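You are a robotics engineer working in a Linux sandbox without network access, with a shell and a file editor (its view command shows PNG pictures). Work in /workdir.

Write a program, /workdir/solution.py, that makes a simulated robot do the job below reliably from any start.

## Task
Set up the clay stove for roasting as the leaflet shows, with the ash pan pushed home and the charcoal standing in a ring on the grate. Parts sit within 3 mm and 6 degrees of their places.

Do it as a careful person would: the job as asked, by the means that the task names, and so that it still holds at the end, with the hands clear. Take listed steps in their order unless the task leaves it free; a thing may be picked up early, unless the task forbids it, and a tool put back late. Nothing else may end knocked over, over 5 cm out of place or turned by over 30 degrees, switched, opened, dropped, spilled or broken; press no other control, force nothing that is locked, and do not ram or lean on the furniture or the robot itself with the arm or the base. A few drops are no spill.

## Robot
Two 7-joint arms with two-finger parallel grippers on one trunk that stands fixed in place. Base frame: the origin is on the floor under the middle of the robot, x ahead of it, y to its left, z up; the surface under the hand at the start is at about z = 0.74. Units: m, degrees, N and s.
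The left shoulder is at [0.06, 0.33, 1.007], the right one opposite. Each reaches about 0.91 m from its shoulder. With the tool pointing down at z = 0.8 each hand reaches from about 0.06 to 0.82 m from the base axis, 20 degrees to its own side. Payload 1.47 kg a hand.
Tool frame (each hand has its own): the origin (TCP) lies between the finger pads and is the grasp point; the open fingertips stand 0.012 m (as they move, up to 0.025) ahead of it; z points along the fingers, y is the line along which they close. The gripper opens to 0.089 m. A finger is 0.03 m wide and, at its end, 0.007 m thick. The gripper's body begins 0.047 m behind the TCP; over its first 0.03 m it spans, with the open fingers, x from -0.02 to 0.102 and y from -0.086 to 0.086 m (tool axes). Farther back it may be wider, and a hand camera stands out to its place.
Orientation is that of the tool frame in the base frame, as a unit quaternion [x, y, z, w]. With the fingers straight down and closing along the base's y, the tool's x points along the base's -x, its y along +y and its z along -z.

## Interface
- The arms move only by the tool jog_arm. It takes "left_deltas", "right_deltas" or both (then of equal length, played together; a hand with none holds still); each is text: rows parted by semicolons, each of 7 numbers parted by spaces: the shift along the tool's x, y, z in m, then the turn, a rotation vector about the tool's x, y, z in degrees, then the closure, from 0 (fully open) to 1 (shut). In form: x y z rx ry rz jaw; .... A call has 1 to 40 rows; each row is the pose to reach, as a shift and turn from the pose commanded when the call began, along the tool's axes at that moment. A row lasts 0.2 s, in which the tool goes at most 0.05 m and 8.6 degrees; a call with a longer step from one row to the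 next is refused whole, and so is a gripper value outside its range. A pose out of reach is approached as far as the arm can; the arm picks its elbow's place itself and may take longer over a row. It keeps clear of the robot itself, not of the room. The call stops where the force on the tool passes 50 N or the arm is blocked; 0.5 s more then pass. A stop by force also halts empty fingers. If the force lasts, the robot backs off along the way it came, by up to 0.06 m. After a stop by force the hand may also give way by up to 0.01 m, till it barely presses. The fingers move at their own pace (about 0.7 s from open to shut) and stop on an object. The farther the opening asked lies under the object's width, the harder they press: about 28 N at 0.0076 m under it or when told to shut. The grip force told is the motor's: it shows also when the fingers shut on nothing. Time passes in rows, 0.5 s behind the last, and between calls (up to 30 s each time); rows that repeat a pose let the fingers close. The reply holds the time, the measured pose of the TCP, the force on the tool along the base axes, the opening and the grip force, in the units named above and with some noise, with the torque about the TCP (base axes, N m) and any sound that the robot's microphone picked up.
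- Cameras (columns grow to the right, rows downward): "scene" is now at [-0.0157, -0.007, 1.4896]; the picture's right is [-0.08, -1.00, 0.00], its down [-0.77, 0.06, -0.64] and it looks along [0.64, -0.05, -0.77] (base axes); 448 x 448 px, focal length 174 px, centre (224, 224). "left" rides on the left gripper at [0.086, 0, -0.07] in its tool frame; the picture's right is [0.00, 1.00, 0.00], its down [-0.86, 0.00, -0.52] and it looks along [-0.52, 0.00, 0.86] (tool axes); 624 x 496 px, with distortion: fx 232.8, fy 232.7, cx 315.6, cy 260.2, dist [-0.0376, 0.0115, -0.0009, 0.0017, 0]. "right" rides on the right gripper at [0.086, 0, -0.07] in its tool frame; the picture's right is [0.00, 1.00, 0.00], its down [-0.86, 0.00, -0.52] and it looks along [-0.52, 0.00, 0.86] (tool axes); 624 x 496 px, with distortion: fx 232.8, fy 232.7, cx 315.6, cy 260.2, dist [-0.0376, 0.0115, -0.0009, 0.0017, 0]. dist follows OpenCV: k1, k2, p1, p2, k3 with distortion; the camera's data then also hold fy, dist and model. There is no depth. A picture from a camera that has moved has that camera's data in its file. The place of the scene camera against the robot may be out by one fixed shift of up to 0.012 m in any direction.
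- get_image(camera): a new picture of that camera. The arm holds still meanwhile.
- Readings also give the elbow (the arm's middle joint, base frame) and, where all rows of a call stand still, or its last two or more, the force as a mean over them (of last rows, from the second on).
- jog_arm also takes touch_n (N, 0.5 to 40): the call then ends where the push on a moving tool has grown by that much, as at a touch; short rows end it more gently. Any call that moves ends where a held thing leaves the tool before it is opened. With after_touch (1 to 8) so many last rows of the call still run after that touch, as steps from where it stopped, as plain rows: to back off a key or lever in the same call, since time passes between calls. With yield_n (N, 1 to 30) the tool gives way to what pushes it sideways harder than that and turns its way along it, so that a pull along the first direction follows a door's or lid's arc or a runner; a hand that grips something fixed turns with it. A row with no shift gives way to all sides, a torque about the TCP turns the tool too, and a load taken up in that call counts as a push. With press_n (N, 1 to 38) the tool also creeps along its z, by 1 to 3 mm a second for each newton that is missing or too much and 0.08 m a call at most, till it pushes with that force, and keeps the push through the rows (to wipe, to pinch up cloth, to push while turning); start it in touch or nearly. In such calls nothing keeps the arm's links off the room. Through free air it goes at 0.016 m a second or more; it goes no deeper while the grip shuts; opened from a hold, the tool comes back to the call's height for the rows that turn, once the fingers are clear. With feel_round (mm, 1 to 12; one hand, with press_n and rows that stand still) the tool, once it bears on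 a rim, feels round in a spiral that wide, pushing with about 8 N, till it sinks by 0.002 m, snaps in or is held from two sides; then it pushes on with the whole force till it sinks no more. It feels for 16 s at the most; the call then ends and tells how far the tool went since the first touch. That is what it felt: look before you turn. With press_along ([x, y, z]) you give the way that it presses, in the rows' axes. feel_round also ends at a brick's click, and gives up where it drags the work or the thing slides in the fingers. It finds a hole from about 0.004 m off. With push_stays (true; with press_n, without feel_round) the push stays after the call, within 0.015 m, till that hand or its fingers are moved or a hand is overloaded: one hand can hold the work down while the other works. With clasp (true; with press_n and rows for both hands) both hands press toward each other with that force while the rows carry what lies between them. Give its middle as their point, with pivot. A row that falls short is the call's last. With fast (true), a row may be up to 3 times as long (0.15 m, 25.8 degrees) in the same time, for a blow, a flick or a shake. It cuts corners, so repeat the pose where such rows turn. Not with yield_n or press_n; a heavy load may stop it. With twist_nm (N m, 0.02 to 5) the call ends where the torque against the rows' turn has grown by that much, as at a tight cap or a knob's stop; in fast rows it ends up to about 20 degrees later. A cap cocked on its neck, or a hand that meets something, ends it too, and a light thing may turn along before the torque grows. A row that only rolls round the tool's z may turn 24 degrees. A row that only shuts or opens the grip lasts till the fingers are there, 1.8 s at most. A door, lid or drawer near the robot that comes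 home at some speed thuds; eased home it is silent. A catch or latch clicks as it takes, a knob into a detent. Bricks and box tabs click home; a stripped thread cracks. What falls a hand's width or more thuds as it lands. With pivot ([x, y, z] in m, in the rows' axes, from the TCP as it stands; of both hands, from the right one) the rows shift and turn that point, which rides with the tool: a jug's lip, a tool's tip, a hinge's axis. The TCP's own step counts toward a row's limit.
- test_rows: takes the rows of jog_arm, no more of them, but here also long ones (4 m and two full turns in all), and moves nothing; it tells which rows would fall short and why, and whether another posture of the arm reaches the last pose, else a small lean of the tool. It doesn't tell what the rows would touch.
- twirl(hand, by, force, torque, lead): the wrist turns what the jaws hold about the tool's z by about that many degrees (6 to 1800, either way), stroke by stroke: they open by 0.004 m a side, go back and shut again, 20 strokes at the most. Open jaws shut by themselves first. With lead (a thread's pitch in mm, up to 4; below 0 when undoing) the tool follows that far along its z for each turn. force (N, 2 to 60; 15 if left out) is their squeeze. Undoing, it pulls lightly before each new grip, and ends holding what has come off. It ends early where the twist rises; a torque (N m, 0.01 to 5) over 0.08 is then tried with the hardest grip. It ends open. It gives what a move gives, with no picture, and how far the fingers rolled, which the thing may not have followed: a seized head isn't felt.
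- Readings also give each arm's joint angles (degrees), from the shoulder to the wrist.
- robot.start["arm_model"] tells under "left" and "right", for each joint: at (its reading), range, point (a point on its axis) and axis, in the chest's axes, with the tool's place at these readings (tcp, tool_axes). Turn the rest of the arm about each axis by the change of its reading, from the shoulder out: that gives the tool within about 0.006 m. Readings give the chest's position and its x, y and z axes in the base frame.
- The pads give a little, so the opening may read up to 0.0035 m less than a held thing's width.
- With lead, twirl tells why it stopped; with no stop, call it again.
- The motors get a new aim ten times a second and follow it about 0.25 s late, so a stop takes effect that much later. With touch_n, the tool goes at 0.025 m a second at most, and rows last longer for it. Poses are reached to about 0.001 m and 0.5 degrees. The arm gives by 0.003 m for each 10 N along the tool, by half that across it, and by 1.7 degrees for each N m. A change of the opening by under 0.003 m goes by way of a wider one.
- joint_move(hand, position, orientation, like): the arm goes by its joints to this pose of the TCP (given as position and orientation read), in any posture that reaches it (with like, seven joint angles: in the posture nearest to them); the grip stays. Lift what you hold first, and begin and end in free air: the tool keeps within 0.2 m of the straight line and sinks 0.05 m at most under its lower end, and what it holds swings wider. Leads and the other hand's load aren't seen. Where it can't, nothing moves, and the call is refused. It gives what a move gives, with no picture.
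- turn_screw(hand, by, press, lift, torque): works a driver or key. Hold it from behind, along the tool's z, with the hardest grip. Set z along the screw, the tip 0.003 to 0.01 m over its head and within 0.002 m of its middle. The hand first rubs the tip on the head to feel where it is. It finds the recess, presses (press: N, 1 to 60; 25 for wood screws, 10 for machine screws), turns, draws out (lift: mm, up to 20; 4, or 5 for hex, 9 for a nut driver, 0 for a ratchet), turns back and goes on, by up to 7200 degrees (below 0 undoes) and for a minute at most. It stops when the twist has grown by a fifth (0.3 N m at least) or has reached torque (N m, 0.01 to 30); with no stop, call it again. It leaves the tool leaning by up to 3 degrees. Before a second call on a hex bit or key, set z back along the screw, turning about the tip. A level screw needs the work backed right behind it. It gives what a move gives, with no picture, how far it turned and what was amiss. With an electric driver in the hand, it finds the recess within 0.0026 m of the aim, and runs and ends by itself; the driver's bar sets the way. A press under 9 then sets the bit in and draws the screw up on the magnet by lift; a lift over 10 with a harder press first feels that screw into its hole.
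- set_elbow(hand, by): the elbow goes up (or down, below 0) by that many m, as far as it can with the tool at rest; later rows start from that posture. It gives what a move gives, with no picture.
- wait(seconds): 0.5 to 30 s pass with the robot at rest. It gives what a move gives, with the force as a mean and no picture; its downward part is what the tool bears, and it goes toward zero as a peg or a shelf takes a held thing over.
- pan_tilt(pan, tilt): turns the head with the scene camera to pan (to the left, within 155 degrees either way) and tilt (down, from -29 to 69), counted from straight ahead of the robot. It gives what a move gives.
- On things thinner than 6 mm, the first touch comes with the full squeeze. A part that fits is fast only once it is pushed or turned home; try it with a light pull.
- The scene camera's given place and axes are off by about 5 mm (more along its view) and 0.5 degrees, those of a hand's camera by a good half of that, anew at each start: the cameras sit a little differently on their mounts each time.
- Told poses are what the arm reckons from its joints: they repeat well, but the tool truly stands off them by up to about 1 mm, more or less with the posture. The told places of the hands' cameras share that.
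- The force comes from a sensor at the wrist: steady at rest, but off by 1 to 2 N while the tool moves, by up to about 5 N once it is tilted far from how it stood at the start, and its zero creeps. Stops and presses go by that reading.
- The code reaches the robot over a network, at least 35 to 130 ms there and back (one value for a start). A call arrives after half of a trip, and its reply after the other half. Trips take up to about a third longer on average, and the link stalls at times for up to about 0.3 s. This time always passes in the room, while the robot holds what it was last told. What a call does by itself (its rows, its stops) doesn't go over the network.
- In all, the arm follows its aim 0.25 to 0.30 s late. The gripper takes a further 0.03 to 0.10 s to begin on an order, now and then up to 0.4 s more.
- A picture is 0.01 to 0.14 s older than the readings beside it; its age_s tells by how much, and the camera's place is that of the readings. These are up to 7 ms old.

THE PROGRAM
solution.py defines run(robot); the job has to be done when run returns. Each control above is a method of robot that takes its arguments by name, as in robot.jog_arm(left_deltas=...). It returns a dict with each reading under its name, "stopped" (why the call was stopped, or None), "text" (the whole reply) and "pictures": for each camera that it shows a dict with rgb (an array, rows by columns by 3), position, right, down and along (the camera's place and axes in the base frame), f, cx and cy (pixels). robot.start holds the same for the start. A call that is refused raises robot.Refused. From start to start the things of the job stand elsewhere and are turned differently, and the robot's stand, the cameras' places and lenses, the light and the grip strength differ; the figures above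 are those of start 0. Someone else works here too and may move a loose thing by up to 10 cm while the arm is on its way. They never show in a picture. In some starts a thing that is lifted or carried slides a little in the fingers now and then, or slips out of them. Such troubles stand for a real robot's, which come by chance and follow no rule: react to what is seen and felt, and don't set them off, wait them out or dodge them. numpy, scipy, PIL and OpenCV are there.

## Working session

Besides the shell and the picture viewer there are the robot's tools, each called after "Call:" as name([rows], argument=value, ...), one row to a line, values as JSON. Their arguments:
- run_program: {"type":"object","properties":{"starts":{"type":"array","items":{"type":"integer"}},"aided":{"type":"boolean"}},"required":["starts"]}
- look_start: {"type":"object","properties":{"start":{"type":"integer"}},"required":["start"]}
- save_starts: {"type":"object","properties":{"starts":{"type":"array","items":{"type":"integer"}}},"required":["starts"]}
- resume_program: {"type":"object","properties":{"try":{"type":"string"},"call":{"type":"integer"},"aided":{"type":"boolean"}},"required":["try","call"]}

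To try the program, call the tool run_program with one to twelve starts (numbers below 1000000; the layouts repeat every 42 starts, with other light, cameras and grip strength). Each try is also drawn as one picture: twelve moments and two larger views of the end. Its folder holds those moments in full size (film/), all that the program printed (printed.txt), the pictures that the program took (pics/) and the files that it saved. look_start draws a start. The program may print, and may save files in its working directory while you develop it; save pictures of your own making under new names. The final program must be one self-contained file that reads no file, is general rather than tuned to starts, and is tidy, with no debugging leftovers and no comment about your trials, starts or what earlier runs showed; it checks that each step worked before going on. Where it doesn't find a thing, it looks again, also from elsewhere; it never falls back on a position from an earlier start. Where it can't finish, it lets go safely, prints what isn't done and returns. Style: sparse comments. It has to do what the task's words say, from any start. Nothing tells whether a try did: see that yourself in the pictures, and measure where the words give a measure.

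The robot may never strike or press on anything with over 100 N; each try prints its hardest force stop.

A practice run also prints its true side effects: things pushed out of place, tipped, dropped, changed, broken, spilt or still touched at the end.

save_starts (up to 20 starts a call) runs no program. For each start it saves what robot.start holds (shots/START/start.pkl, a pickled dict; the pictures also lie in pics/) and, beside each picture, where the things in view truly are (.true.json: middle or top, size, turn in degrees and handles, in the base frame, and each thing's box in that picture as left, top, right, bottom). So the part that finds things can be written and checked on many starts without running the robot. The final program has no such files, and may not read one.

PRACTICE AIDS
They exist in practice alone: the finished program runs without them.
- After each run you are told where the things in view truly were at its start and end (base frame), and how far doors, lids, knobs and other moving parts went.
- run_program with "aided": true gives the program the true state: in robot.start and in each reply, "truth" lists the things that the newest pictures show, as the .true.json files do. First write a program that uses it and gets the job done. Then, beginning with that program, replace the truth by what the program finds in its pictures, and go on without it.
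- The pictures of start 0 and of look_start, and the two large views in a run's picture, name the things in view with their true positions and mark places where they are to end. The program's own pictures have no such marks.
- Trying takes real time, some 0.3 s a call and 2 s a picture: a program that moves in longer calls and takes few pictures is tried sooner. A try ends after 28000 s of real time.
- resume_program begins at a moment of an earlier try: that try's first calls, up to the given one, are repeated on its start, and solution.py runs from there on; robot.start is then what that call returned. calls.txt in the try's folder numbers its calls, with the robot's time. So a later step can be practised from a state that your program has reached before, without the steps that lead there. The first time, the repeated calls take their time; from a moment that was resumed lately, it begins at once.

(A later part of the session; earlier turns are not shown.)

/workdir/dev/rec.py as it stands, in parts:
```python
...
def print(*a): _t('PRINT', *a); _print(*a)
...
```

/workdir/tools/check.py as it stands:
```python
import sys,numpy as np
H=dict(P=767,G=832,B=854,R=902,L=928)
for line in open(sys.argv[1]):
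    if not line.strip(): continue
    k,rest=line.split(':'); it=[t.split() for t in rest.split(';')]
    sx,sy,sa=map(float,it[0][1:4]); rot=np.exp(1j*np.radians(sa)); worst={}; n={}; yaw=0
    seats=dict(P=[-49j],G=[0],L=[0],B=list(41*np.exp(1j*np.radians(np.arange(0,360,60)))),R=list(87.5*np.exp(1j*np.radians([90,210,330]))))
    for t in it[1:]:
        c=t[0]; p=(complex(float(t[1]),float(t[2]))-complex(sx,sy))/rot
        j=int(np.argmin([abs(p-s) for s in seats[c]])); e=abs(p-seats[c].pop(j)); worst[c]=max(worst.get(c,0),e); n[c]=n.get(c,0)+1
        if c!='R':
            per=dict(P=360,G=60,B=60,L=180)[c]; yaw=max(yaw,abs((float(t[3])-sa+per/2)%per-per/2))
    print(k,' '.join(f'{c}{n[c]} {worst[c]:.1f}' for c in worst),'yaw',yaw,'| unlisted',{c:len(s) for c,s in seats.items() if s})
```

View /workdir/v/miss.png

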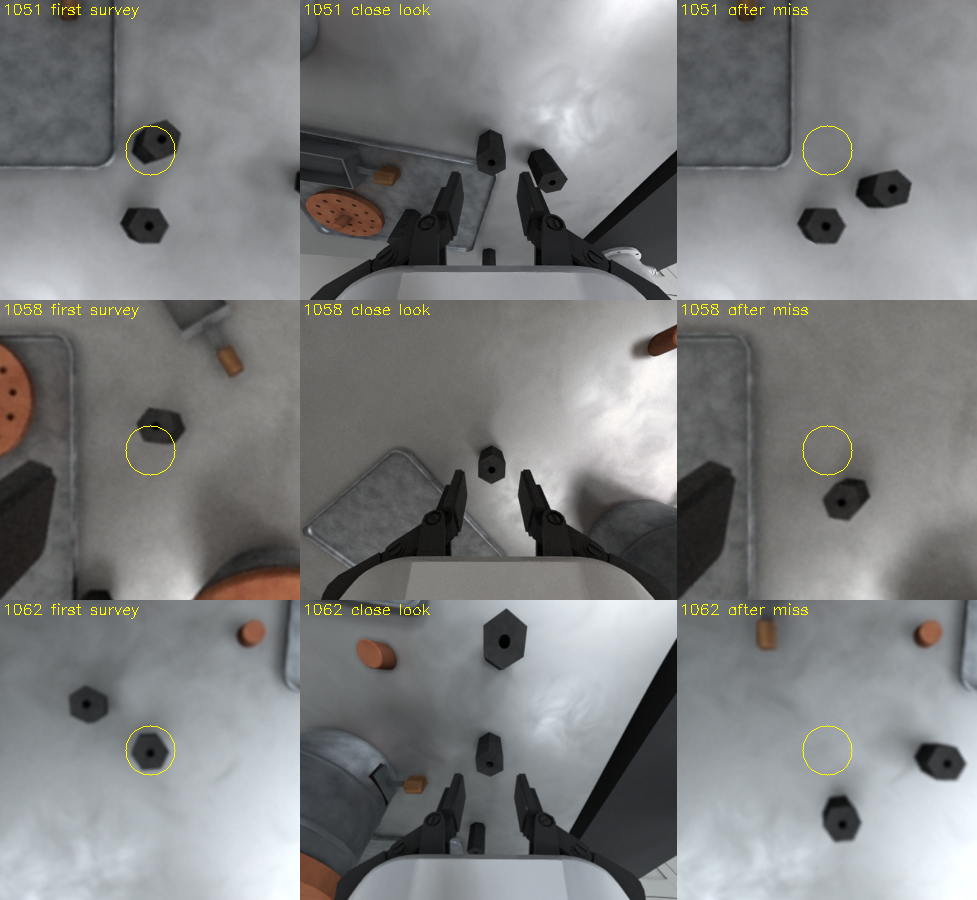

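Call:
run_program(starts=[1068,1069,1070,1071,1072,1073,1074,1075,1076])

```text
start 1068: the program ran to its end; ended at 788 s after 395 calls; force stops 0; side effects: none; picture: runs/042_start1068/film.png
truly, at the start (base frame, m): clay stove middle [0.574, -0.081, 0.821], turned 84.0 degrees; ash pan middle [0.619, 0.184, 0.758], turned -98.0 degrees; clay grate middle [0.733, 0.325, 0.762], turned -177.0 degrees; charcoal briquette middle [0.678, 0.457, 0.767], turned -78.0 degrees; charcoal briquette middle [0.408, 0.004, 0.767], turned -142.0 degrees; charcoal briquette middle [0.811, 0.002, 0.767], turned 64.0 degrees; charcoal briquette middle [0.494, 0.068, 0.767], turned 94.0 degrees; charcoal briquette middle [0.361, 0.135, 0.767], turned 111.0 degrees; charcoal briquette middle [0.721, -0.026, 0.767], turned 160.0 degrees; pot rest middle [0.334, -0.272, 0.752], turned -14.0 degrees; pot rest middle [0.372, -0.09, 0.752], turned -60.0 degrees; pot rest middle [0.454, -0.231, 0.752], turned 9.0 degrees; round grill middle [0.62, -0.391, 0.759], turned 115.0 degrees
truly, at the end (base frame, m): clay stove middle [0.512, -0.058, 0.821], turned 26.0 degrees; ash pan middle [0.534, -0.103, 0.767], turned 26.0 degrees; clay grate middle [0.513, -0.059, 0.832], turned 85.0 degrees; charcoal briquette middle [0.476, -0.077, 0.854], turned -154.0 degrees; charcoal briquette middle [0.547, -0.082, 0.854], turned -154.0 degrees; charcoal briquette middle [0.509, -0.1, 0.854], turned -35.0 degrees; charcoal briquette middle [0.515, -0.018, 0.854], turned 145.0 degrees; charcoal briquette middle [0.478, -0.035, 0.854], turned 145.0 degrees; charcoal briquette middle [0.549, -0.041, 0.854], turned -154.0 degrees; pot rest middle [0.475, 0.021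, 0.902], turned -27.0 degrees; pot rest middle [0.6, -0.065, 0.902], turned 48.0 degrees; pot rest middle [0.463, -0.131, 0.902], turned 37.0 degrees; round grill middle [0.513, -0.058, 0.928], turned -154.0 degrees
Looking again, as a thing slipped out of the left hand.
Looking again, as a thing slipped out of the left hand.
Looking again, as the briquette is not where it was.
The stove is set up.

start 1069: the program ran to its end; ended at 699 s after 327 calls; force stops 0; side effects: none; picture: runs/042_start1069/film.png
truly, at the start (base frame, m): clay stove middle [0.666, -0.052, 0.821], turned 12.0 degrees; ash pan middle [0.75, 0.186, 0.758], turned 76.0 degrees; clay grate middle [0.774, 0.327, 0.762], turned -89.0 degrees; charcoal briquette middle [0.615, 0.105, 0.767], turned 36.0 degrees; charcoal briquette middle [0.608, 0.364, 0.772], turned 114.0 degrees; charcoal briquette middle [0.451, 0.378, 0.767], turned -110.0 degrees; charcoal briquette middle [0.495, -0.007, 0.767], turned 94.0 degrees; charcoal briquette middle [0.596, 0.499, 0.767], turned 86.0 degrees; charcoal briquette middle [0.553, 0.247, 0.772], turned 173.0 degrees; pot rest middle [0.426, -0.099, 0.752], turned -132.0 degrees; pot rest middle [0.42, -0.278, 0.752], turned 3.0 degrees; pot rest middle [0.578, -0.431, 0.757], turned 115.0 degrees; round grill middle [0.717, -0.375, 0.759], turned -90.0 degrees
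truly, at the end (base frame, m): clay stove middle [0.546, -0.034, 0.821], turned 11.0 degrees; ash pan middle [0.554, -0.083, 0.767], turned 11.0 degrees; clay grate middle [0.546, -0.034, 0.832], turned -169.0 degrees; charcoal briquette middle [0.56, 0.005, 0.854], turned -169.0 degrees; charcoal briquette middle [0.52, -0.003, 0.854], turned -110.0 degrees; charcoal briquette middle [0.586, -0.027, 0.854], turned -109.0 degrees; charcoal briquette middle [0.506, -0.042, 0.854], turned -169.0 degrees; charcoal briquette middle [0.533, -0.073, 0.854], turned 131.0 degrees; charcoal briquette middle [0.573, -0.065, 0.854], turned -109.0 degrees; pot rest middle [0.529, 0.052, 0.902], turned -103.0 degrees; pot rest middle [0.478, -0.092, 0.902], turned 16.0 degrees; pot rest middle [0.629, -0.062, 0.902], turned -159.0 degrees; round grill middle [0.546, -0.034, 0.928], turned 11.0 degrees
Looking again, as a thing slipped out of the left hand.
The stove is set up.

start 1070: the program ran to its end; ended at 644 s after 300 calls; force stops 0; side effects: none; picture: runs/042_start1070/film.png
truly, at the start (base frame, m): clay stove middle [0.699, 0.098, 0.821], turned 77.0 degrees; ash pan middle [0.691, 0.292, 0.758], turned -90.0 degrees; clay grate middle [0.69, 0.422, 0.762], turned 175.0 degrees; charcoal briquette middle [0.504, 0.192, 0.767], turned 138.0 degrees; charcoal briquette middle [0.413, 0.037, 0.767], turned -78.0 degrees; charcoal briquette middle [0.435, 0.199, 0.767], turned 18.0 degrees; charcoal briquette middle [0.401, 0.285, 0.767], turned -137.0 degrees; charcoal briquette middle [0.309, 0.344, 0.767], turned -108.0 degrees; charcoal briquette middle [0.624, 0.54, 0.767], turned 42.0 degrees; pot rest middle [0.348, -0.22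, 0.752], turned 39.0 degrees; pot rest middle [0.704, -0.114, 0.752], turned -79.0 degrees; pot rest middle [0.539, -0.469, 0.752], turned 52.0 degrees; round grill middle [0.667, -0.275, 0.759], turned -90.0 degrees; charcoal tray middle [0.622, 0.375, 0.747], turned -90.0 degrees
truly, at the end (base frame, m): clay stove middle [0.542, 0.035, 0.821], turned 27.0 degrees; ash pan middle [0.566, -0.009, 0.767], turned 27.0 degrees; clay grate middle [0.543, 0.034, 0.832], turned 147.0 degrees; charcoal briquette middle [0.544, 0.075, 0.854], turned -32.0 degrees; charcoal briquette middle [0.506, 0.016, 0.854], turned 27.0 degrees; charcoal briquette middle [0.577, 0.012, 0.854], turned 87.0 degrees; charcoal briquette middle [0.542, -0.007, 0.854], turned -33.0 degrees; charcoal briquette middle [0.58, 0.053, 0.854], turned -92.0 degrees; charcoal briquette middle [0.509, 0.057, 0.854], turned -33.0 degrees; pot rest middle [0.502, 0.113, 0.902], turned 6.0 degrees; pot rest middle [0.63, 0.03, 0.902], turned -132.0 degrees; pot rest middle [0.496, -0.04, 0.902], turned -141.0 degrees; round grill middle [0.543, 0.035, 0.928], turned 28.0 degrees
The stove is set up.

start 1071: the program ran to its end; ended at 750 s after 361 calls; force stops 0; side effects: none; picture: runs/042_start1071/film.png
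truly, at the start (base frame, m): clay stove middle [0.624, 0.009, 0.821], turned -91.0 degrees; ash pan middle [0.691, 0.242, 0.758], turned -90.0 degrees; clay grate middle [0.71, 0.37, 0.762], turned -90.0 degrees; charcoal briquette middle [0.578, 0.538, 0.767], turned 86.0 degrees; charcoal briquette middle [0.813, 0.096, 0.767], turned 14.0 degrees; charcoal briquette middle [0.693, 0.49, 0.767], turned -122.0 degrees; charcoal briquette middle [0.547, 0.31, 0.772], turned -179.0 degrees; charcoal briquette middle [0.506, 0.536, 0.767], turned -178.0 degrees; charcoal briquette middle [0.467, 0.103, 0.767], turned -129.0 degrees; pot rest middle [0.624, -0.144, 0.752], turned -17.0 degrees; pot rest middle [0.531, -0.134, 0.752], turned -118.0 degrees; pot rest middle [0.464, -0.492, 0.752], turned 23.0 degrees; round grill middle [0.646, -0.308, 0.759], turned -90.0 degrees; charcoal tray middle [0.622, 0.325, 0.747], turned -90.0 degrees
truly, at the end (base frame, m): clay stove middle [0.545, 0.033, 0.821], turned -159.0 degrees; ash pan middle [0.527, 0.079, 0.767], turned -159.0 degrees; clay grate middle [0.544, 0.034, 0.832], turned 21.0 degrees; charcoal briquette middle [0.584, 0.048, 0.854], turned 21.0 degrees; charcoal briquette middle [0.54, -0.008, 0.854], turned -99.0 degrees; charcoal briquette middle [0.507, 0.018, 0.854], turned -99.0 degrees; charcoal briquette middle [0.514, 0.059, 0.854], turned 21.0 degrees; charcoal briquette middle [0.577, 0.008, 0.854], turned -159.0 degrees; charcoal briquette middle [0.551, 0.075, 0.854], turned -159.0 degrees; pot rest middle [0.458, 0.047, 0.902], turned 164.0 degrees; pot rest middle [0.577, -0.048, 0.902], turned 101.0 degrees; round grill middle [0.546, 0.034, 0.928], turned 21.0 degrees
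Looking again, as a thing slipped out of the left hand.
Looking again, as a thing slipped out of the left hand.
The stove is set up.

start 1072: the program ran to its end; ended at 585 s after 279 calls; force stops 0; side effects: none; picture: runs/042_start1072/film.png
truly, at the start (base frame, m): clay stove middle [0.694, 0.119, 0.821], turned 165.0 degrees; ash pan middle [0.741, 0.342, 0.758], turned -90.0 degrees; clay grate middle [0.633, 0.481, 0.762], turned -116.0 degrees; charcoal briquette middle [0.526, 0.146, 0.767], turned -180.0 degrees; charcoal briquette middle [0.451, 0.557, 0.767], turned 160.0 degrees; charcoal briquette middle [0.419, 0.284, 0.767], turned -147.0 degrees; charcoal briquette middle [0.42, 0.35, 0.767], turned 14.0 degrees; charcoal briquette middle [0.462, 0.138, 0.767], turned 34.0 degrees; charcoal briquette middle [0.409, 0.414, 0.767], turned 2.0 degrees; pot rest middle [0.446, -0.179, 0.752], turned 178.0 degrees; pot rest middle [0.436, -0.056, 0.752], turned -134.0 degrees; pot rest middle [0.39, -0.218, 0.752], turned 173.0 degrees; round grill middle [0.717, -0.225, 0.759], turned -90.0 degrees
truly, at the end (base frame, m): clay stove middle [0.62, 0.108, 0.821], turned 176.0 degrees; ash pan middle [0.622, 0.158, 0.767], turned 176.0 degrees; clay grate middle [0.62, 0.108, 0.832], turned -4.0 degrees; charcoal briquette middle [0.596, 0.073, 0.854], turned -4.0 degrees; charcoal briquette middle [0.638, 0.071, 0.854], turned -124.0 degrees; charcoal briquette middle [0.6, 0.145, 0.854], turned -63.0 degrees; charcoal briquette middle [0.579, 0.11, 0.854], turned 177.0 degrees; charcoal briquette middle [0.661, 0.105, 0.854], turned 116.0 degrees; charcoal briquette middle [0.642, 0.142, 0.854], turned 56.0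 degrees; pot rest middle [0.614, 0.02, 0.902], turned -48.0 degrees; pot rest middle [0.546, 0.157, 0.902], turned -77.0 degrees; pot rest middle [0.698, 0.148, 0.902], turned -115.0 degrees; round grill middle [0.62, 0.108, 0.928], turned 177.0 degrees
The stove is set up.

start 1073: the program ran to its end; ended at 802 s after 393 calls; force stops 0; side effects: none; picture: runs/042_start1073/film.png
truly, at the start (base frame, m): clay stove middle [0.619, 0.1, 0.821], turned -93.0 degrees; ash pan middle [0.691, 0.342, 0.758], turned -90.0 degrees; clay grate middle [0.679, 0.48, 0.762], turned 17.0 degrees; charcoal briquette middle [0.537, 0.259, 0.767], turned 9.0 degrees; charcoal briquette middle [0.605, 0.615, 0.767], turned -9.0 degrees; charcoal briquette middle [0.527, 0.417, 0.772], turned 106.0 degrees; charcoal briquette middle [0.613, 0.245, 0.767], turned -99.0 degrees; charcoal briquette middle [0.367, 0.164, 0.767], turned -63.0 degrees; charcoal briquette middle [0.391, 0.463, 0.767], turned -147.0 degrees; pot rest middle [0.682, -0.06, 0.752], turned -5.0 degrees; pot rest middle [0.477, -0.02, 0.752], turned -173.0 degrees; pot rest middle [0.379, -0.159, 0.752], turned -151.0 degrees; round grill middle [0.667, -0.225, 0.759], turned -90.0 degrees
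truly, at the end (base frame, m): clay stove middle [0.619, 0.1, 0.821], turned -93.0 degrees; ash pan middle [0.569, 0.103, 0.767], turned -93.0 degrees; clay grate middle [0.619, 0.099, 0.832], turned 87.0 degrees; charcoal briquette middle [0.616, 0.059, 0.854], turned -33.0 degrees; charcoal briquette middle [0.583, 0.08, 0.854], turned -93.0 degrees; charcoal briquette middle [0.621, 0.14, 0.854], turned -153.0 degrees; charcoal briquette middle [0.586, 0.121, 0.854], turned 87.0 degrees; charcoal briquette middle [0.655, 0.119, 0.854], turned 27.0 degrees; charcoal briquette middle [0.653, 0.077, 0.854], turned 27.0 degrees; pot rest middle [0.571, 0.027, 0.902], turned 25.0 degrees; pot rest middle [0.58, 0.178, 0.902], turned -105.0 degrees; pot rest middle [0.706, 0.095, 0.902], turned -26.0 degrees; round grill middle [0.618, 0.099, 0.928], turned 87.0 degrees; red napkin middle [0.483, -0.708, 0.757], its own corners [[0.414, -0.629, 0.741], [0.411, -0.782, 0.741], [0.55, -0.757, 0.741], [0.531, -0.619, 0.743]], 28% lying open
Looking again, as a thing slipped out of the left hand.
Looking again, as a thing slipped out of the left hand.
Looking again, as a thing slipped out of the left hand.
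The stove is set up.

start 1074: the program ran to its end; ended at 609 s after 290 calls; force stops 0; side effects: none; picture: runs/042_start1074/film.png
truly, at the start (base frame, m): clay stove middle [0.409, -0.039, 0.821], turned -22.0 degrees; ash pan middle [0.884, 0.065, 0.753], turned 77.0 degrees; clay grate middle [0.764, 0.255, 0.762], turned 82.0 degrees; charcoal briquette middle [0.58, 0.217, 0.772], turned 133.0 degrees; charcoal briquette middle [0.698, -0.06, 0.767], turned 95.0 degrees; charcoal briquette middle [0.472, 0.285, 0.767], turned 60.0 degrees; charcoal briquette middle [0.644, 0.121, 0.767], turned -96.0 degrees; charcoal briquette middle [0.678, 0.481, 0.767], turned 43.0 degrees; charcoal briquette middle [0.744, 0.364, 0.772], turned -46.0 degrees; pot rest middle [0.631, -0.085, 0.752], turned 141.0 degrees; pot rest middle [0.804, -0.165, 0.752], turned -46.0 degrees; pot rest middle [0.543, -0.214, 0.752], turned 54.0 degrees; round grill middle [0.69, -0.388, 0.759], turned -93.0 degrees
truly, at the end (base frame, m): clay stove middle [0.408, -0.031, 0.821], turned -7.0 degrees; ash pan middle [0.402, -0.08, 0.767], turned -6.0 degrees; clay grate middle [0.408, -0.03, 0.832], turned -67.0 degrees; charcoal briquette middle [0.424, -0.069, 0.854], turned 173.0 degrees; charcoal briquette middle [0.367, -0.026, 0.854], turned -126.0 degrees; charcoal briquette middle [0.449, -0.035, 0.854], turned 53.0 degrees; charcoal briquette middle [0.432, 0.002, 0.854], turned -66.0 degrees; charcoal briquette middle [0.383, -0.064, 0.854], turned 53.0 degrees; charcoal briquette middle [0.39, 0.006, 0.854], turned 54.0 degrees; pot rest middle [0.328, -0.066, 0.902], turned 11.0 degrees; pot rest middle [0.418, 0.057, 0.902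], turned 82.0 degrees; pot rest middle [0.479, -0.083, 0.902], turned 69.0 degrees; round grill middle [0.409, -0.031, 0.928], turned -7.0 degrees
The stove is set up.

start 1075: the program ran to its end; ended at 527 s after 262 calls; force stops 0; side effects: none; picture: runs/042_start1075/film.png
truly, at the start (base frame, m): clay stove middle [0.56, 0.042, 0.821], turned -95.0 degrees; ash pan middle [0.419, 0.367, 0.753], turned -178.0 degrees; clay grate middle [0.716, 0.437, 0.762], turned 133.0 degrees; charcoal briquette middle [0.331, 0.413, 0.767], turned 38.0 degrees; charcoal briquette middle [0.471, 0.573, 0.767], turned 5.0 degrees; charcoal briquette middle [0.562, 0.432, 0.772], turned -75.0 degrees; charcoal briquette middle [0.624, 0.625, 0.767], turned 85.0 degrees; charcoal briquette middle [0.435, 0.194, 0.767], turned 99.0 degrees; pot rest middle [0.476, -0.413, 0.752], turned -132.0 degrees; pot rest middle [0.765, -0.147, 0.757], turned 138.0 degrees; pot rest middle [0.341, -0.197, 0.752], turned -155.0 degrees; round grill middle [0.626, -0.203, 0.759], turned -88.0 degrees; grill tray middle [0.622, -0.225, 0.747], turned -90.0 degrees
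truly, at the end (base frame, m): clay stove middle [0.524, 0.051, 0.821], turned -168.0 degrees; ash pan middle [0.514, 0.1, 0.767], turned -168.0 degrees; clay grate middle [0.524, 0.05, 0.832], turned -109.0 degrees; charcoal briquette middle [0.511, 0.012, 0.854], turned 72.0 degrees; charcoal briquette middle [0.497, 0.081, 0.854], turned 132.0 degrees; charcoal briquette middle [0.484, 0.043, 0.854], turned 132.0 degrees; charcoal briquette middle [0.536, 0.09, 0.854], turned 72.0 degrees; charcoal briquette middle [0.564, 0.06, 0.854], turned 72.0 degrees; charcoal briquette middle [0.551, 0.02, 0.854], turned -169.0 degrees; pot rest middle [0.589, 0.109, 0.902], turned 40.0 degrees; pot rest middle [0.44, 0.079, 0.902], turned -84.0 degrees; pot rest middle [0.542, -0.035, 0.902], turned 35.0 degrees; round grill middle [0.525, 0.052, 0.928], turned 11.0 degrees; red napkin middle [0.483, -0.708, 0.757], its own corners [[0.414, -0.629, 0.741], [0.411, -0.782, 0.741], [0.55, -0.757, 0.741], [0.531, -0.619, 0.743]], 28% lying open
The stove is set up.

start 1076: the program ran to its end; ended at 684 s after 334 calls; force stops 0; side effects: none; picture: runs/042_start1076/film.png
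truly, at the start (base frame, m): clay stove middle [0.446, -0.093, 0.821], turned -86.0 degrees; ash pan middle [0.845, 0.035, 0.753], turned 95.0 degrees; clay grate middle [0.679, 0.279, 0.762], turned 24.0 degrees; charcoal briquette middle [0.609, -0.015, 0.767], turned -144.0 degrees; charcoal briquette middle [0.662, 0.126, 0.772], turned 47.0 degrees; charcoal briquette middle [0.404, 0.209, 0.767], turned 44.0 degrees; charcoal briquette middle [0.577, 0.41, 0.767], turned 100.0 degrees; charcoal briquette middle [0.524, 0.12, 0.772], turned -128.0 degrees; charcoal briquette middle [0.795, -0.127, 0.767], turned -57.0 degrees; pot rest middle [0.614, -0.186, 0.752], turned 48.0 degrees; pot rest middle [0.678, -0.219, 0.752], turned 102.0 degrees; pot rest middle [0.637, -0.282, 0.752], turned 15.0 degrees; round grill middle [0.547, -0.493, 0.759], turned -135.0 degrees; charcoal tray middle [0.622, 0.225, 0.747], turned -90.0 degrees
truly, at the end (base frame, m): clay stove middle [0.448, -0.085, 0.821], turned -11.0 degrees; ash pan middle [0.439, -0.134, 0.767], turned -11.0 degrees; clay grate middle [0.448, -0.085, 0.832], turned -10.0 degrees; charcoal briquette middle [0.489, -0.091, 0.854], turned -130.0 degrees; charcoal briquette middle [0.474, -0.054, 0.854], turned 110.0 degrees; charcoal briquette middle [0.434, -0.047, 0.854], turned 50.0 degrees; charcoal briquette middle [0.407, -0.078, 0.854], turned -70.0 degrees; charcoal briquette middle [0.422, -0.117, 0.854], turned -10.0 degrees; charcoal briquette middle [0.462, -0.124, 0.854], turned 49.0 degrees; pot rest middle [0.515, -0.142, 0.902], turned -156.0 degrees; pot rest middle [0.465, 0.001, 0.902], turned 151.0 degrees; pot rest middle [0.366, -0.114, 0.902], turned 167.0 degrees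; round grill middle [0.45, -0.085, 0.928], turned -11.0 degrees
Looking again, as a thing slipped out of the left hand.
The stove is set up.
```

```bash
cd /workdir; cat > /tmp/e042.txt <<'E'
1068: S 512 -58 26; P 534 -103 26; G 513 -59 85; B 476 -77 -154; B 547 -82 -154; B 509 -100 -35; B 515 -18 145; B 478 -35 145; B 549 -41 -154; R 475 21; R 600 -65; R 463 -131; L 513 -58 -154
1069: S 546 -34 11; P 554 -83 11; G 546 -34 -169; B 560 5 -169; B 520 -3 -110; B 586 -27 -109; B 506 -42 -169; B 533 -73 131; B 573 -65 -109; R 529 52; R 478 -92; R 629 -62; L 546 -34 11
1070: S 542 35 27; P 566 -9 27; G 543 34 147; B 544 75 -32; B 506 16 27; B 577 12 87; B 542 -7 -33; B 580 53 -92; B 509 57 -33; R 502 113; R 630 30; R 496 -40; L 543 35 28
1071: S 545 33 -159; P 527 79 -159; G 544 34 21; B 584 48 21; B 540 -8 -99; B 507 18 -99; B 514 59 21; B 577 8 -159; B 551 75 -159; R 458 47; R 577 -48; L 546 34 21
1072: S 620 108 176; P 622 158 176; G 620 108 -4; B 596 73 -4; B 638 71 -124; B 600 145 -63; B 579 110 177; B 661 105 116; B 642 142 56; R 614 20; R 546 157; R 698 148; L 620 108 177
1073: S 619 100 -93; P 569 103 -93; G 619 99 87; B 616 59 -33; B 583 80 -93; B 621 140 -153; B 586 121 87; B 655 119 27; B 653 77 27; R 571 27; R 580 178; R 706 95; L 618 99 87
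1074: S 408 -31 -7; P 402 -80 -6; G 408 -30 -67; B 424 -69 173; B 367 -26 -126; B 449 -35 53; B 432 2 -66; B 383 -64 53; B 390 6 54; R 328 -66; R 418 57; R 479 -83; L 409 -31 -7
1075: S 524 51 -168; P 514 100 -168; G 524 50 -109; B 511 12 72; B 497 81 132; B 484 43 132; B 536 90 72; B 564 60 72; B 551 20 -169; R 589 109; R 440 79; R 542 -35; L 525 52 11
1076: S 448 -85 -11; P 439 -134 -11; G 448 -85 -10; B 489 -91 -130; B 474 -54 110; B 434 -47 50; B 407 -78 -70; B 422 -117 -10; B 462 -124 49; R 515 -142; R 465 1; R 366 -114; L 450 -85 -11
E
python tools/check.py /tmp/e042.txt; cat runs/03[458]*/printed.txt runs/04*/printed.txt | sort | uniq -c | sort -rn
python - <<'E'
import glob,re
for f in sorted(glob.glob('/workdir/runs/0[23]*/trace.txt')):
    last=None;n=0;out=[]
    for l in open(f):
        if ' MOVE ' in l: last=l.split(); n+=1
        if 'PRINT' in l and 'slipped' in l: out.append(f"{n}:{last[2]}/{'R' if 'right' in last else 'L'}")
    if out: print(f.split('/')[-2],out)
E
```

```text
1068 P1 1.1 G1 1.4 B6 1.5 R3 1.4 L1 1.0 yaw 1.0 | unlisted {}
1069 P1 1.6 G1 0.0 B6 0.9 R3 2.1 L1 0.0 yaw 1.0 | unlisted {}
1070 P1 1.8 G1 1.4 B6 2.4 R3 2.3 L1 1.0 yaw 1.0 | unlisted {}
1071 P1 0.5 G1 1.4 B6 1.6 R2 0.9 L1 1.4 yaw 0 | unlisted {'R': 1}
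1072 P1 1.8 G1 0.0 B6 2.0 R3 1.8 L1 0.0 yaw 1.0 | unlisted {}
1073 P1 1.2 G1 1.0 B6 1.9 R3 0.7 L1 1.4 yaw 0 | unlisted {}
1074 P1 0.4 G1 1.0 B6 2.1 R3 1.3 L1 1.0 yaw 1.0 | unlisted {}
1075 P1 1.1 G1 1.0 B6 0.7 R3 1.2 L1 1.4 yaw 1.0 | unlisted {}
1076 P1 1.0 G1 0.0 B6 2.0 R3 1.0 L1 2.0 yaw 1.0 | unlisted {}
     68 The stove is set up.
     20 Looking again, as a thing slipped out of the left hand.
     17 Looking again, as the briquette is not where it was.
      6 Looking again, as the fingers missed the briquette.
      3 Looking again, as the pot rest is stuck fast.
      3 Looking again, as the pot rest is not where it was.
      3 Looking again, as a thing slipped out of the right hand.
      2 Looking again, as the stove is not where it was.
      2 Looking again, as the ash pan is not where it was.
      1 Not in place: 1 pot rest, 1 grill
      1 Looking again, as the pot rest did not come down on its place.
      1 Looking again, as the fingers missed the pot rest.
      1 Looking again, as the briquette did not come down on its place.
020_start10 ['7:briquette/L']
021_start20 ['15:briquette/L']
021_start60 ['9:briquette/R', '19:grill/R']
021_start7 ['5:briquette/L', '12:briquette/L', '13:briquette/L']
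022_start24 ['9:grate/L', '20:grill/R', '21:grill/R']
022_start30 ['5:grate/L']
022_start35 ['5:grate/L']
022_start36 ['5:briquette/R', '9:briquette/R']
025_start41 ['1:briquette/L']
026_start36 ['18:pot/R', '20:pot/R']
027_start111 ['4:ash/R']
027_start125 ['9:briquette/L']
027_start2 ['12:briquette/L']
027_start30 ['17:grill/R']
027_start36 ['14:grill/R']
028_start125 ['9:briquette/R']
028_start14 ['10:briquette/L']
028_start20 ['14:briquette/L']
028_start60 ['18:grill/R']
031_start23 ['4:briquette/L', '5:briquette/L', '6:briquette/L', '7:briquette/L']
031_start35 ['5:briquette/L', '6:briquette/L', '7:briquette/L', '8:briquette/L', '10:briquette/L', '12:briquette/R']
031_start5 ['8:briquette/L', '9:briquette/L', '10:briquette/L', '11:briquette/L', '17:briquette/L', '18:briquette/L']
031_start8 ['4:briquette/L', '6:briquette/L', '7:briquette/L', '8:briquette/L']
```

Call:
run_program(starts=[1077,1078,1079,1080,1081,1082,1083,1084,1085])

```text
start 1077: the program ran to its end; ended at 700 s after 337 calls; force stops 0; side effects: none; picture: runs/043_start1077/film.png
truly, at the start (base frame, m): clay stove middle [0.615, 0.038, 0.821], turned -92.0 degrees; ash pan middle [0.696, 0.222, 0.758], turned -90.0 degrees; clay grate middle [0.715, 0.35, 0.762], turned -90.0 degrees; charcoal briquette middle [0.367, 0.357, 0.767], turned 175.0 degrees; charcoal briquette middle [0.51, 0.245, 0.772], turned -45.0 degrees; charcoal briquette middle [0.808, -0.011, 0.767], turned 38.0 degrees; charcoal briquette middle [0.655, 0.537, 0.767], turned -127.0 degrees; charcoal briquette middle [0.403, 0.206, 0.767], turned 63.0 degrees; charcoal briquette middle [0.44, 0.538, 0.767], turned 157.0 degrees; pot rest middle [0.336, -0.234, 0.752], turned -63.0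 degrees; pot rest middle [0.628, -0.157, 0.752], turned 167.0 degrees; pot rest middle [0.434, -0.046, 0.752], turned 96.0 degrees; round grill middle [0.555, -0.361, 0.759], turned 96.0 degrees; charcoal tray middle [0.627, 0.305, 0.747], turned -90.0 degrees; grill tray middle [0.614, -0.354, 0.747], turned -87.0 degrees
truly, at the end (base frame, m): clay stove middle [0.557, -0.001, 0.821], turned -24.0 degrees; ash pan middle [0.537, -0.046, 0.767], turned -24.0 degrees; clay grate middle [0.556, -0.001, 0.832], turned -24.0 degrees; charcoal briquette middle [0.524, -0.024, 0.854], turned 96.0 degrees; charcoal briquette middle [0.519, 0.016, 0.854], turned -24.0 degrees; charcoal briquette middle [0.595, -0.018, 0.854], turned 36.0 degrees; charcoal briquette middle [0.552, 0.04, 0.854], turned -84.0 degrees; charcoal briquette middle [0.591, 0.022, 0.854], turned 96.0 degrees; charcoal briquette middle [0.561, -0.042, 0.854], turned 156.0 degrees; pot rest middle [0.593, 0.08, 0.902], turned -127.0 degrees; pot rest middle [0.47, -0.011, 0.902], turned -17.0 degrees; pot rest middle [0.609, -0.072, 0.902], turned -129.0 degrees; round grill middle [0.557, -0.001, 0.928], turned 156.0 degrees
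Looking again, as the fingers missed the briquette.
The stove is set up.

start 1078: the program ran to its end; ended at 548 s after 269 calls; force stops 0; side effects: none; picture: runs/043_start1078/film.png
truly, at the start (base frame, m): clay stove middle [0.634, 0.076, 0.821], turned -92.0 degrees; ash pan middle [0.723, 0.322, 0.758], turned -92.0 degrees; clay grate middle [0.747, 0.449, 0.762], turned -92.0 degrees; charcoal briquette middle [0.399, 0.312, 0.767], turned -151.0 degrees; charcoal briquette middle [0.418, 0.225, 0.767], turned 101.0 degrees; charcoal briquette middle [0.597, 0.212, 0.767], turned -98.0 degrees; charcoal briquette middle [0.639, 0.422, 0.772], turned 154.0 degrees; charcoal briquette middle [0.552, 0.334, 0.772], turned -54.0 degrees; charcoal briquette middle [0.441, 0.167, 0.767], turned 122.0 degrees; pot rest middle [0.621, -0.107, 0.752], turned -85.0 degrees; pot rest middle [0.335, -0.235, 0.752], turned 149.0 degrees; pot rest middle [0.439, -0.104, 0.752], turned 143.0 degrees; round grill middle [0.667, -0.275, 0.759], turned -90.0 degrees; grill tray middle [0.622, -0.275, 0.747], turned -90.0 degrees
truly, at the end (base frame, m): clay stove middle [0.596, 0.067, 0.821], turned -79.0 degrees; ash pan middle [0.548, 0.058, 0.767], turned -79.0 degrees; clay grate middle [0.598, 0.067, 0.832], turned 160.0 degrees; charcoal briquette middle [0.589, 0.107, 0.854], turned -19.0 degrees; charcoal briquette middle [0.559, 0.08, 0.854], turned 161.0 degrees; charcoal briquette middle [0.628, 0.093, 0.854], turned 40.0 degrees; charcoal briquette middle [0.636, 0.054, 0.854], turned 101.0 degrees; charcoal briquette middle [0.605, 0.026, 0.854], turned -19.0 degrees; charcoal briquette middle [0.566, 0.04, 0.854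], turned 101.0 degrees; pot rest middle [0.568, -0.016, 0.902], turned 74.0 degrees; pot rest middle [0.683, 0.084, 0.902], turned -93.0 degrees; pot rest middle [0.538, 0.133, 0.902], turned -64.0 degrees; round grill middle [0.597, 0.067, 0.928], turned -79.0 degrees
The stove is set up.

start 1079: the program ran to its end; ended at 578 s after 286 calls; force stops 0; side effects: none; picture: runs/043_start1079/film.png
truly, at the start (base frame, m): clay stove middle [0.625, 0.094, 0.821], turned 171.0 degrees; ash pan middle [0.695, 0.284, 0.758], turned -91.0 degrees; clay grate middle [0.716, 0.412, 0.762], turned -91.0 degrees; charcoal briquette middle [0.541, 0.393, 0.772], turned 87.0 degrees; charcoal briquette middle [0.431, 0.08, 0.767], turned 60.0 degrees; charcoal briquette middle [0.844, 0.151, 0.767], turned 176.0 degrees; charcoal briquette middle [0.497, 0.596, 0.767], turned -35.0 degrees; charcoal briquette middle [0.362, 0.244, 0.767], turned 1.0 degrees; charcoal briquette middle [0.435, -0.021, 0.767], turned -130.0 degrees; pot rest middle [0.412, -0.135, 0.752], turned -134.0 degrees; pot rest middle [0.719, -0.118, 0.752], turned -101.0 degrees; pot rest middle [0.342, -0.327, 0.752], turned -64.0 degrees; round grill middle [0.603, -0.283, 0.759], turned 173.0 degrees; grill tray middle [0.622, -0.275, 0.747], turned -90.0 degrees
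truly, at the end (base frame, m): clay stove middle [0.591, 0.08, 0.821], turned 173.0 degrees; ash pan middle [0.599, 0.129, 0.767], turned 173.0 degrees; clay grate middle [0.592, 0.08, 0.832], turned -7.0 degrees; charcoal briquette middle [0.608, 0.042, 0.854], turned 173.0 degrees; charcoal briquette middle [0.567, 0.047, 0.854], turned -67.0 degrees; charcoal briquette middle [0.576, 0.117, 0.854], turned -66.0 degrees; charcoal briquette middle [0.616, 0.114, 0.854], turned -7.0 degrees; charcoal briquette middle [0.551, 0.085, 0.854], turned 173.0 degrees; charcoal briquette middle [0.633, 0.075, 0.854], turned 53.0 degrees; pot rest middle [0.521, 0.132, 0.902], turned -140.0 degrees; pot rest middle [0.58, -0.006, 0.902], turned -112.0 degrees; pot rest middle [0.672, 0.116, 0.902], turned -132.0 degrees; round grill middle [0.593, 0.081, 0.928], turned 173.0 degrees
Looking again, as the fingers met something over the ash pan.
The stove is set up.

start 1080: the program ran to its end; ended at 620 s after 301 calls; force stops 0; side effects: none; picture: runs/043_start1080/film.png
truly, at the start (base frame, m): clay stove middle [0.627, 0.0, 0.821], turned -90.0 degrees; ash pan middle [0.625, 0.252, 0.758], turned 91.0 degrees; clay grate middle [0.695, 0.373, 0.762], turned 180.0 degrees; charcoal briquette middle [0.494, 0.543, 0.767], turned 86.0 degrees; charcoal briquette middle [0.516, 0.155, 0.767], turned -26.0 degrees; charcoal briquette middle [0.551, 0.403, 0.772], turned -158.0 degrees; charcoal briquette middle [0.494, 0.327, 0.772], turned -62.0 degrees; charcoal briquette middle [0.664, 0.15, 0.767], turned -82.0 degrees; pot rest middle [0.705, -0.154, 0.752], turned 71.0 degrees; pot rest middle [0.537, -0.145, 0.752], turned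 116.0 degrees; pot rest middle [0.406, -0.187, 0.752], turned 118.0 degrees; round grill middle [0.639, -0.371, 0.759], turned -99.0 degrees; charcoal tray middle [0.622, 0.325, 0.747], turned -90.0 degrees
truly, at the end (base frame, m): clay stove middle [0.543, 0.003, 0.821], turned -20.0 degrees; ash pan middle [0.526, -0.044, 0.767], turned -20.0 degrees; clay grate middle [0.544, 0.003, 0.832], turned -81.0 degrees; charcoal briquette middle [0.551, -0.038, 0.854], turned 160.0 degrees; charcoal briquette middle [0.505, 0.018, 0.854], turned 40.0 degrees; charcoal briquette middle [0.536, 0.043, 0.854], turned 160.0 degrees; charcoal briquette middle [0.575, 0.028, 0.854], turned -140.0 degrees; charcoal briquette middle [0.582, -0.011, 0.854], turned 40.0 degrees; charcoal briquette middle [0.512, -0.024, 0.854], turned -140.0 degrees; pot rest middle [0.456, -0.012, 0.902], turned 133.0 degrees; pot rest middle [0.6, -0.064, 0.902], turned 138.0 degrees; pot rest middle [0.574, 0.085, 0.902], turned -124.0 degrees; round grill middle [0.544, 0.002, 0.928], turned -20.0 degrees
The stove is set up.

start 1081: the program ran to its end; ended at 678 s after 331 calls; force stops 0; side effects: none; picture: runs/043_start1081/film.png
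truly, at the start (base frame, m): clay stove middle [0.654, -0.075, 0.821], turned 2.0 degrees; ash pan middle [0.699, 0.123, 0.758], turned -88.0 degrees; clay grate middle [0.713, 0.252, 0.762], turned -88.0 degrees; charcoal briquette middle [0.495, 0.249, 0.772], turned 69.0 degrees; charcoal briquette middle [0.67, 0.427, 0.767], turned 52.0 degrees; charcoal briquette middle [0.573, 0.282, 0.772], turned -69.0 degrees; charcoal briquette middle [0.481, -0.051, 0.767], turned 69.0 degrees; charcoal briquette middle [0.307, 0.222, 0.767], turned 96.0 degrees; charcoal briquette middle [0.478, 0.17, 0.772], turned 171.0 degrees; pot rest middle [0.494, -0.257, 0.752], turned 63.0 degrees; pot rest middle [0.56, -0.602, 0.752], turned -132.0 degrees; pot rest middle [0.366, -0.442, 0.752], turned -100.0 degrees; round grill middle [0.654, -0.419, 0.759], turned 66.0 degrees; charcoal tray middle [0.627, 0.203, 0.747], turned -88.0 degrees
truly, at the end (base frame, m): clay stove middle [0.529, -0.048, 0.821], turned 10.0 degrees; ash pan middle [0.537, -0.097, 0.767], turned 11.0 degrees; clay grate middle [0.528, -0.048, 0.832], turned -49.0 degrees; charcoal briquette middle [0.555, -0.08, 0.854], turned 70.0 degrees; charcoal briquette middle [0.569, -0.041, 0.854], turned 11.0 degrees; charcoal briquette middle [0.514, -0.087, 0.854], turned 131.0 degrees; charcoal briquette middle [0.542, -0.01, 0.854], turned -110.0 degrees; charcoal briquette middle [0.488, -0.057, 0.854], turned -170.0 degrees; charcoal briquette middle [0.502, -0.017, 0.854], turned 10.0 degrees; pot rest middle [0.612, -0.078, 0.902], turned 94.0 degrees; pot rest middle [0.462, -0.105, 0.902], turned 38.0 degrees; pot rest middle [0.512, 0.038, 0.902], turned 89.0 degrees; round grill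 middle [0.529, -0.048, 0.928], turned -170.0 degrees
Looking again, as a thing slipped out of the left hand.
The stove is set up.

start 1082: the program ran to its end; ended at 721 s after 353 calls; force stops 0; side effects: none; picture: runs/043_start1082/film.png
truly, at the start (base frame, m): clay stove middle [0.634, -0.057, 0.821], turned -90.0 degrees; ash pan middle [0.691, 0.242, 0.758], turned -90.0 degrees; clay grate middle [0.71, 0.37, 0.762], turned -90.0 degrees; charcoal briquette middle [0.66, 0.178, 0.767], turned -91.0 degrees; charcoal briquette middle [0.541, 0.162, 0.767], turned 139.0 degrees; charcoal briquette middle [0.43, -0.097, 0.767], turned -79.0 degrees; charcoal briquette middle [0.545, 0.252, 0.772], turned -147.0 degrees; charcoal briquette middle [0.476, 0.238, 0.772], turned -9.0 degrees; charcoal briquette middle [0.845, 0.019, 0.767], turned -148.0 degrees; pot rest middle [0.367, 0.089, 0.752], turned -99.0 degrees; pot rest middle [0.52, -0.223, 0.757], turned 42.0 degrees; pot rest middle [0.462, -0.227, 0.757], turned 158.0 degrees; round grill middle [0.661, -0.311, 0.759], turned -89.0 degrees; grill tray middle [0.616, -0.312, 0.747], turned -89.0 degrees
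truly, at the end (base frame, m): clay stove middle [0.547, -0.001, 0.821], turned 13.0 degrees; ash pan middle [0.558, -0.05, 0.767], turned 13.0 degrees; charcoal briquette middle [0.587, 0.007, 0.854], turned 13.0 degrees; charcoal briquette middle [0.519, 0.028, 0.854], turned 14.0 degrees; charcoal briquette middle [0.536, -0.041, 0.854], turned 133.0 degrees; charcoal briquette middle [0.558, 0.038, 0.854], turned -46.0 degrees; charcoal briquette middle [0.507, -0.011, 0.854], turned 13.0 degrees; charcoal briquette middle [0.576, -0.032, 0.854], turned 134.0 degrees; pot rest middle [0.527, 0.084, 0.902], turned 73.0 degrees; pot rest middle [0.483, -0.062, 0.902], turned 172.0 degrees; pot rest middle [0.631, -0.026, 0.902], turned -171.0 degrees; round grill middle [0.548, -0.001, 0.928], turned 13.0 degrees
Looking again, as the pot rest is not where it was.
The stove is set up.

start 1083: the program ran to its end; ended at 758 s after 358 calls; force stops 0; side effects: none; picture: runs/043_start1083/film.png
truly, at the start (base frame, m): clay stove middle [0.558, 0.107, 0.821], turned -1.0 degrees; ash pan middle [0.691, 0.292, 0.758], turned -90.0 degrees; clay grate middle [0.71, 0.42, 0.762], turned -90.0 degrees; charcoal briquette middle [0.491, 0.364, 0.772], turned -117.0 degrees; charcoal briquette middle [0.478, 0.299, 0.772], turned 130.0 degrees; charcoal briquette middle [0.764, 0.104, 0.767], turned 129.0 degrees; charcoal briquette middle [0.743, 0.554, 0.767], turned 120.0 degrees; charcoal briquette middle [0.348, 0.069, 0.767], turned -110.0 degrees; charcoal briquette middle [0.773, 0.194, 0.767], turned -176.0 degrees; pot rest middle [0.467, -0.051, 0.752], turned -163.0 degrees; pot rest middle [0.346, -0.029, 0.752],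 turned 161.0 degrees; pot rest middle [0.341, -0.156, 0.752], turned 178.0 degrees; round grill middle [0.617, -0.221, 0.759], turned -169.0 degrees; charcoal tray middle [0.622, 0.375, 0.747], turned -90.0 degrees; grill tray middle [0.614, -0.236, 0.747], turned -92.0 degrees
truly, at the end (base frame, m): clay stove middle [0.558, 0.108, 0.821], turned -1.0 degrees; ash pan middle [0.555, 0.058, 0.767], turned -1.0 degrees; clay grate middle [0.558, 0.108, 0.832], turned -2.0 degrees; charcoal briquette middle [0.577, 0.072, 0.854], turned -1.0 degrees; charcoal briquette middle [0.538, 0.144, 0.854], turned 178.0 degrees; charcoal briquette middle [0.599, 0.107, 0.854], turned 179.0 degrees; charcoal briquette middle [0.516, 0.108, 0.854], turned -2.0 degrees; charcoal briquette middle [0.536, 0.073, 0.854], turned 58.0 degrees; charcoal briquette middle [0.58, 0.142, 0.854], turned -121.0 degrees; pot rest middle [0.56, 0.196, 0.902], turned -45.0 degrees; pot rest middle [0.481, 0.066, 0.902], turned -141.0 degrees; pot rest middle [0.633, 0.062, 0.902], turned 95.0 degrees; round grill middle [0.558, 0.108, 0.928], turned 178.0 degrees
Looking again, as a thing slipped out of the left hand.
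The stove is set up.

start 1084: the program ran to its end; ended at 647 s after 321 calls; force stops 0; side effects: none; picture: runs/043_start1084/film.png
truly, at the start (base frame, m): clay stove middle [0.732, -0.056, 0.821], turned -170.0 degrees; ash pan middle [0.728, 0.192, 0.758], turned -79.0 degrees; clay grate middle [0.723, 0.321, 0.762], turned -79.0 degrees; charcoal briquette middle [0.579, 0.212, 0.772], turned 155.0 degrees; charcoal briquette middle [0.378, 0.119, 0.767], turned -44.0 degrees; charcoal briquette middle [0.431, -0.182, 0.767], turned -139.0 degrees; charcoal briquette middle [0.567, 0.298, 0.772], turned -131.0 degrees; charcoal briquette middle [0.548, 0.056, 0.767], turned 46.0 degrees; charcoal briquette middle [0.386, -0.086, 0.767], turned -159.0 degrees; pot rest middle [0.635, -0.231, 0.752], turned 29.0 degrees; pot rest middle [0.475, -0.122, 0.752], turned 16.0 degrees; pot rest middle [0.562, -0.283, 0.752], turned 74.0 degrees; round grill middle [0.576, -0.437, 0.759], turned 14.0 degrees; grill tray middle [0.622, -0.425, 0.747], turned -90.0 degrees
truly, at the end (base frame, m): clay stove middle [0.562, -0.006, 0.821], turned -162.0 degrees; ash pan middle [0.546, 0.041, 0.767], turned -162.0 degrees; clay grate middle [0.561, -0.006, 0.832], turned -42.0 degrees; charcoal briquette middle [0.571, 0.033, 0.854], turned -162.0 degrees; charcoal briquette middle [0.553, -0.046, 0.854], turned 78.0 degrees; charcoal briquette middle [0.523, -0.018, 0.854], turned -42.0 degrees; charcoal briquette middle [0.531, 0.021, 0.854], turned 18.0 degrees; charcoal briquette middle [0.6, 0.006, 0.854], turned 78.0 degrees; charcoal briquette middle [0.592, -0.034, 0.854], turned -162.0 degrees; pot rest middle [0.476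, 0.012, 0.902], turned -160.0 degrees; pot rest middle [0.589, -0.089, 0.902], turned 178.0 degrees; round grill middle [0.563, -0.006, 0.928], turned 18.0 degrees
The stove is set up.

start 1085: the program ran to its end; ended at 577 s after 284 calls; force stops 0; side effects: none; picture: runs/043_start1085/film.png
truly, at the start (base frame, m): clay stove middle [0.493, 0.062, 0.821], turned 2.0 degrees; ash pan middle [0.773, 0.046, 0.753], turned -106.0 degrees; clay grate middle [0.719, 0.405, 0.762], turned -85.0 degrees; charcoal briquette middle [0.537, 0.436, 0.772], turned -11.0 degrees; charcoal briquette middle [0.615, 0.393, 0.772], turned 74.0 degrees; charcoal briquette middle [0.415, 0.454, 0.767], turned 101.0 degrees; charcoal briquette middle [0.415, 0.347, 0.767], turned -70.0 degrees; charcoal briquette middle [0.781, 0.306, 0.772], turned 124.0 degrees; charcoal briquette middle [0.373, 0.278, 0.767], turned 68.0 degrees; pot rest middle [0.56, -0.168, 0.752], turned -112.0 degrees; pot rest middle [0.649, -0.105, 0.752], turned -78.0 degrees; pot rest middle [0.504, -0.099, 0.752], turned 116.0 degrees; round grill middle [0.651, -0.354, 0.759], turned -95.0 degrees; charcoal tray middle [0.635, 0.353, 0.747], turned -85.0 degrees
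truly, at the end (base frame, m): clay stove middle [0.493, 0.062, 0.821], turned 2.0 degrees; ash pan middle [0.494, 0.013, 0.767], turned 2.0 degrees; clay grate middle [0.492, 0.063, 0.832], turned -117.0 degrees; charcoal briquette middle [0.515, 0.027, 0.854], turned 2.0 degrees; charcoal briquette middle [0.471, 0.096, 0.854], turned 62.0 degrees; charcoal briquette middle [0.474, 0.026, 0.854], turned 122.0 degrees; charcoal briquette middle [0.452, 0.06, 0.854], turned 62.0 degrees; charcoal briquette middle [0.512, 0.098, 0.854], turned -178.0 degrees; charcoal briquette middle [0.534, 0.064, 0.854], turned 123.0 degrees; pot rest middle [0.418, 0.016, 0.902], turned -49.0 degrees; pot rest middle [0.571, 0.021, 0.902], turned -34.0 degrees; pot rest middle [0.489, 0.15, 0.902], turned -43.0 degrees; round grill middle [0.493, 0.063, 0.928], turned 2.0 degrees
The stove is set up.
```

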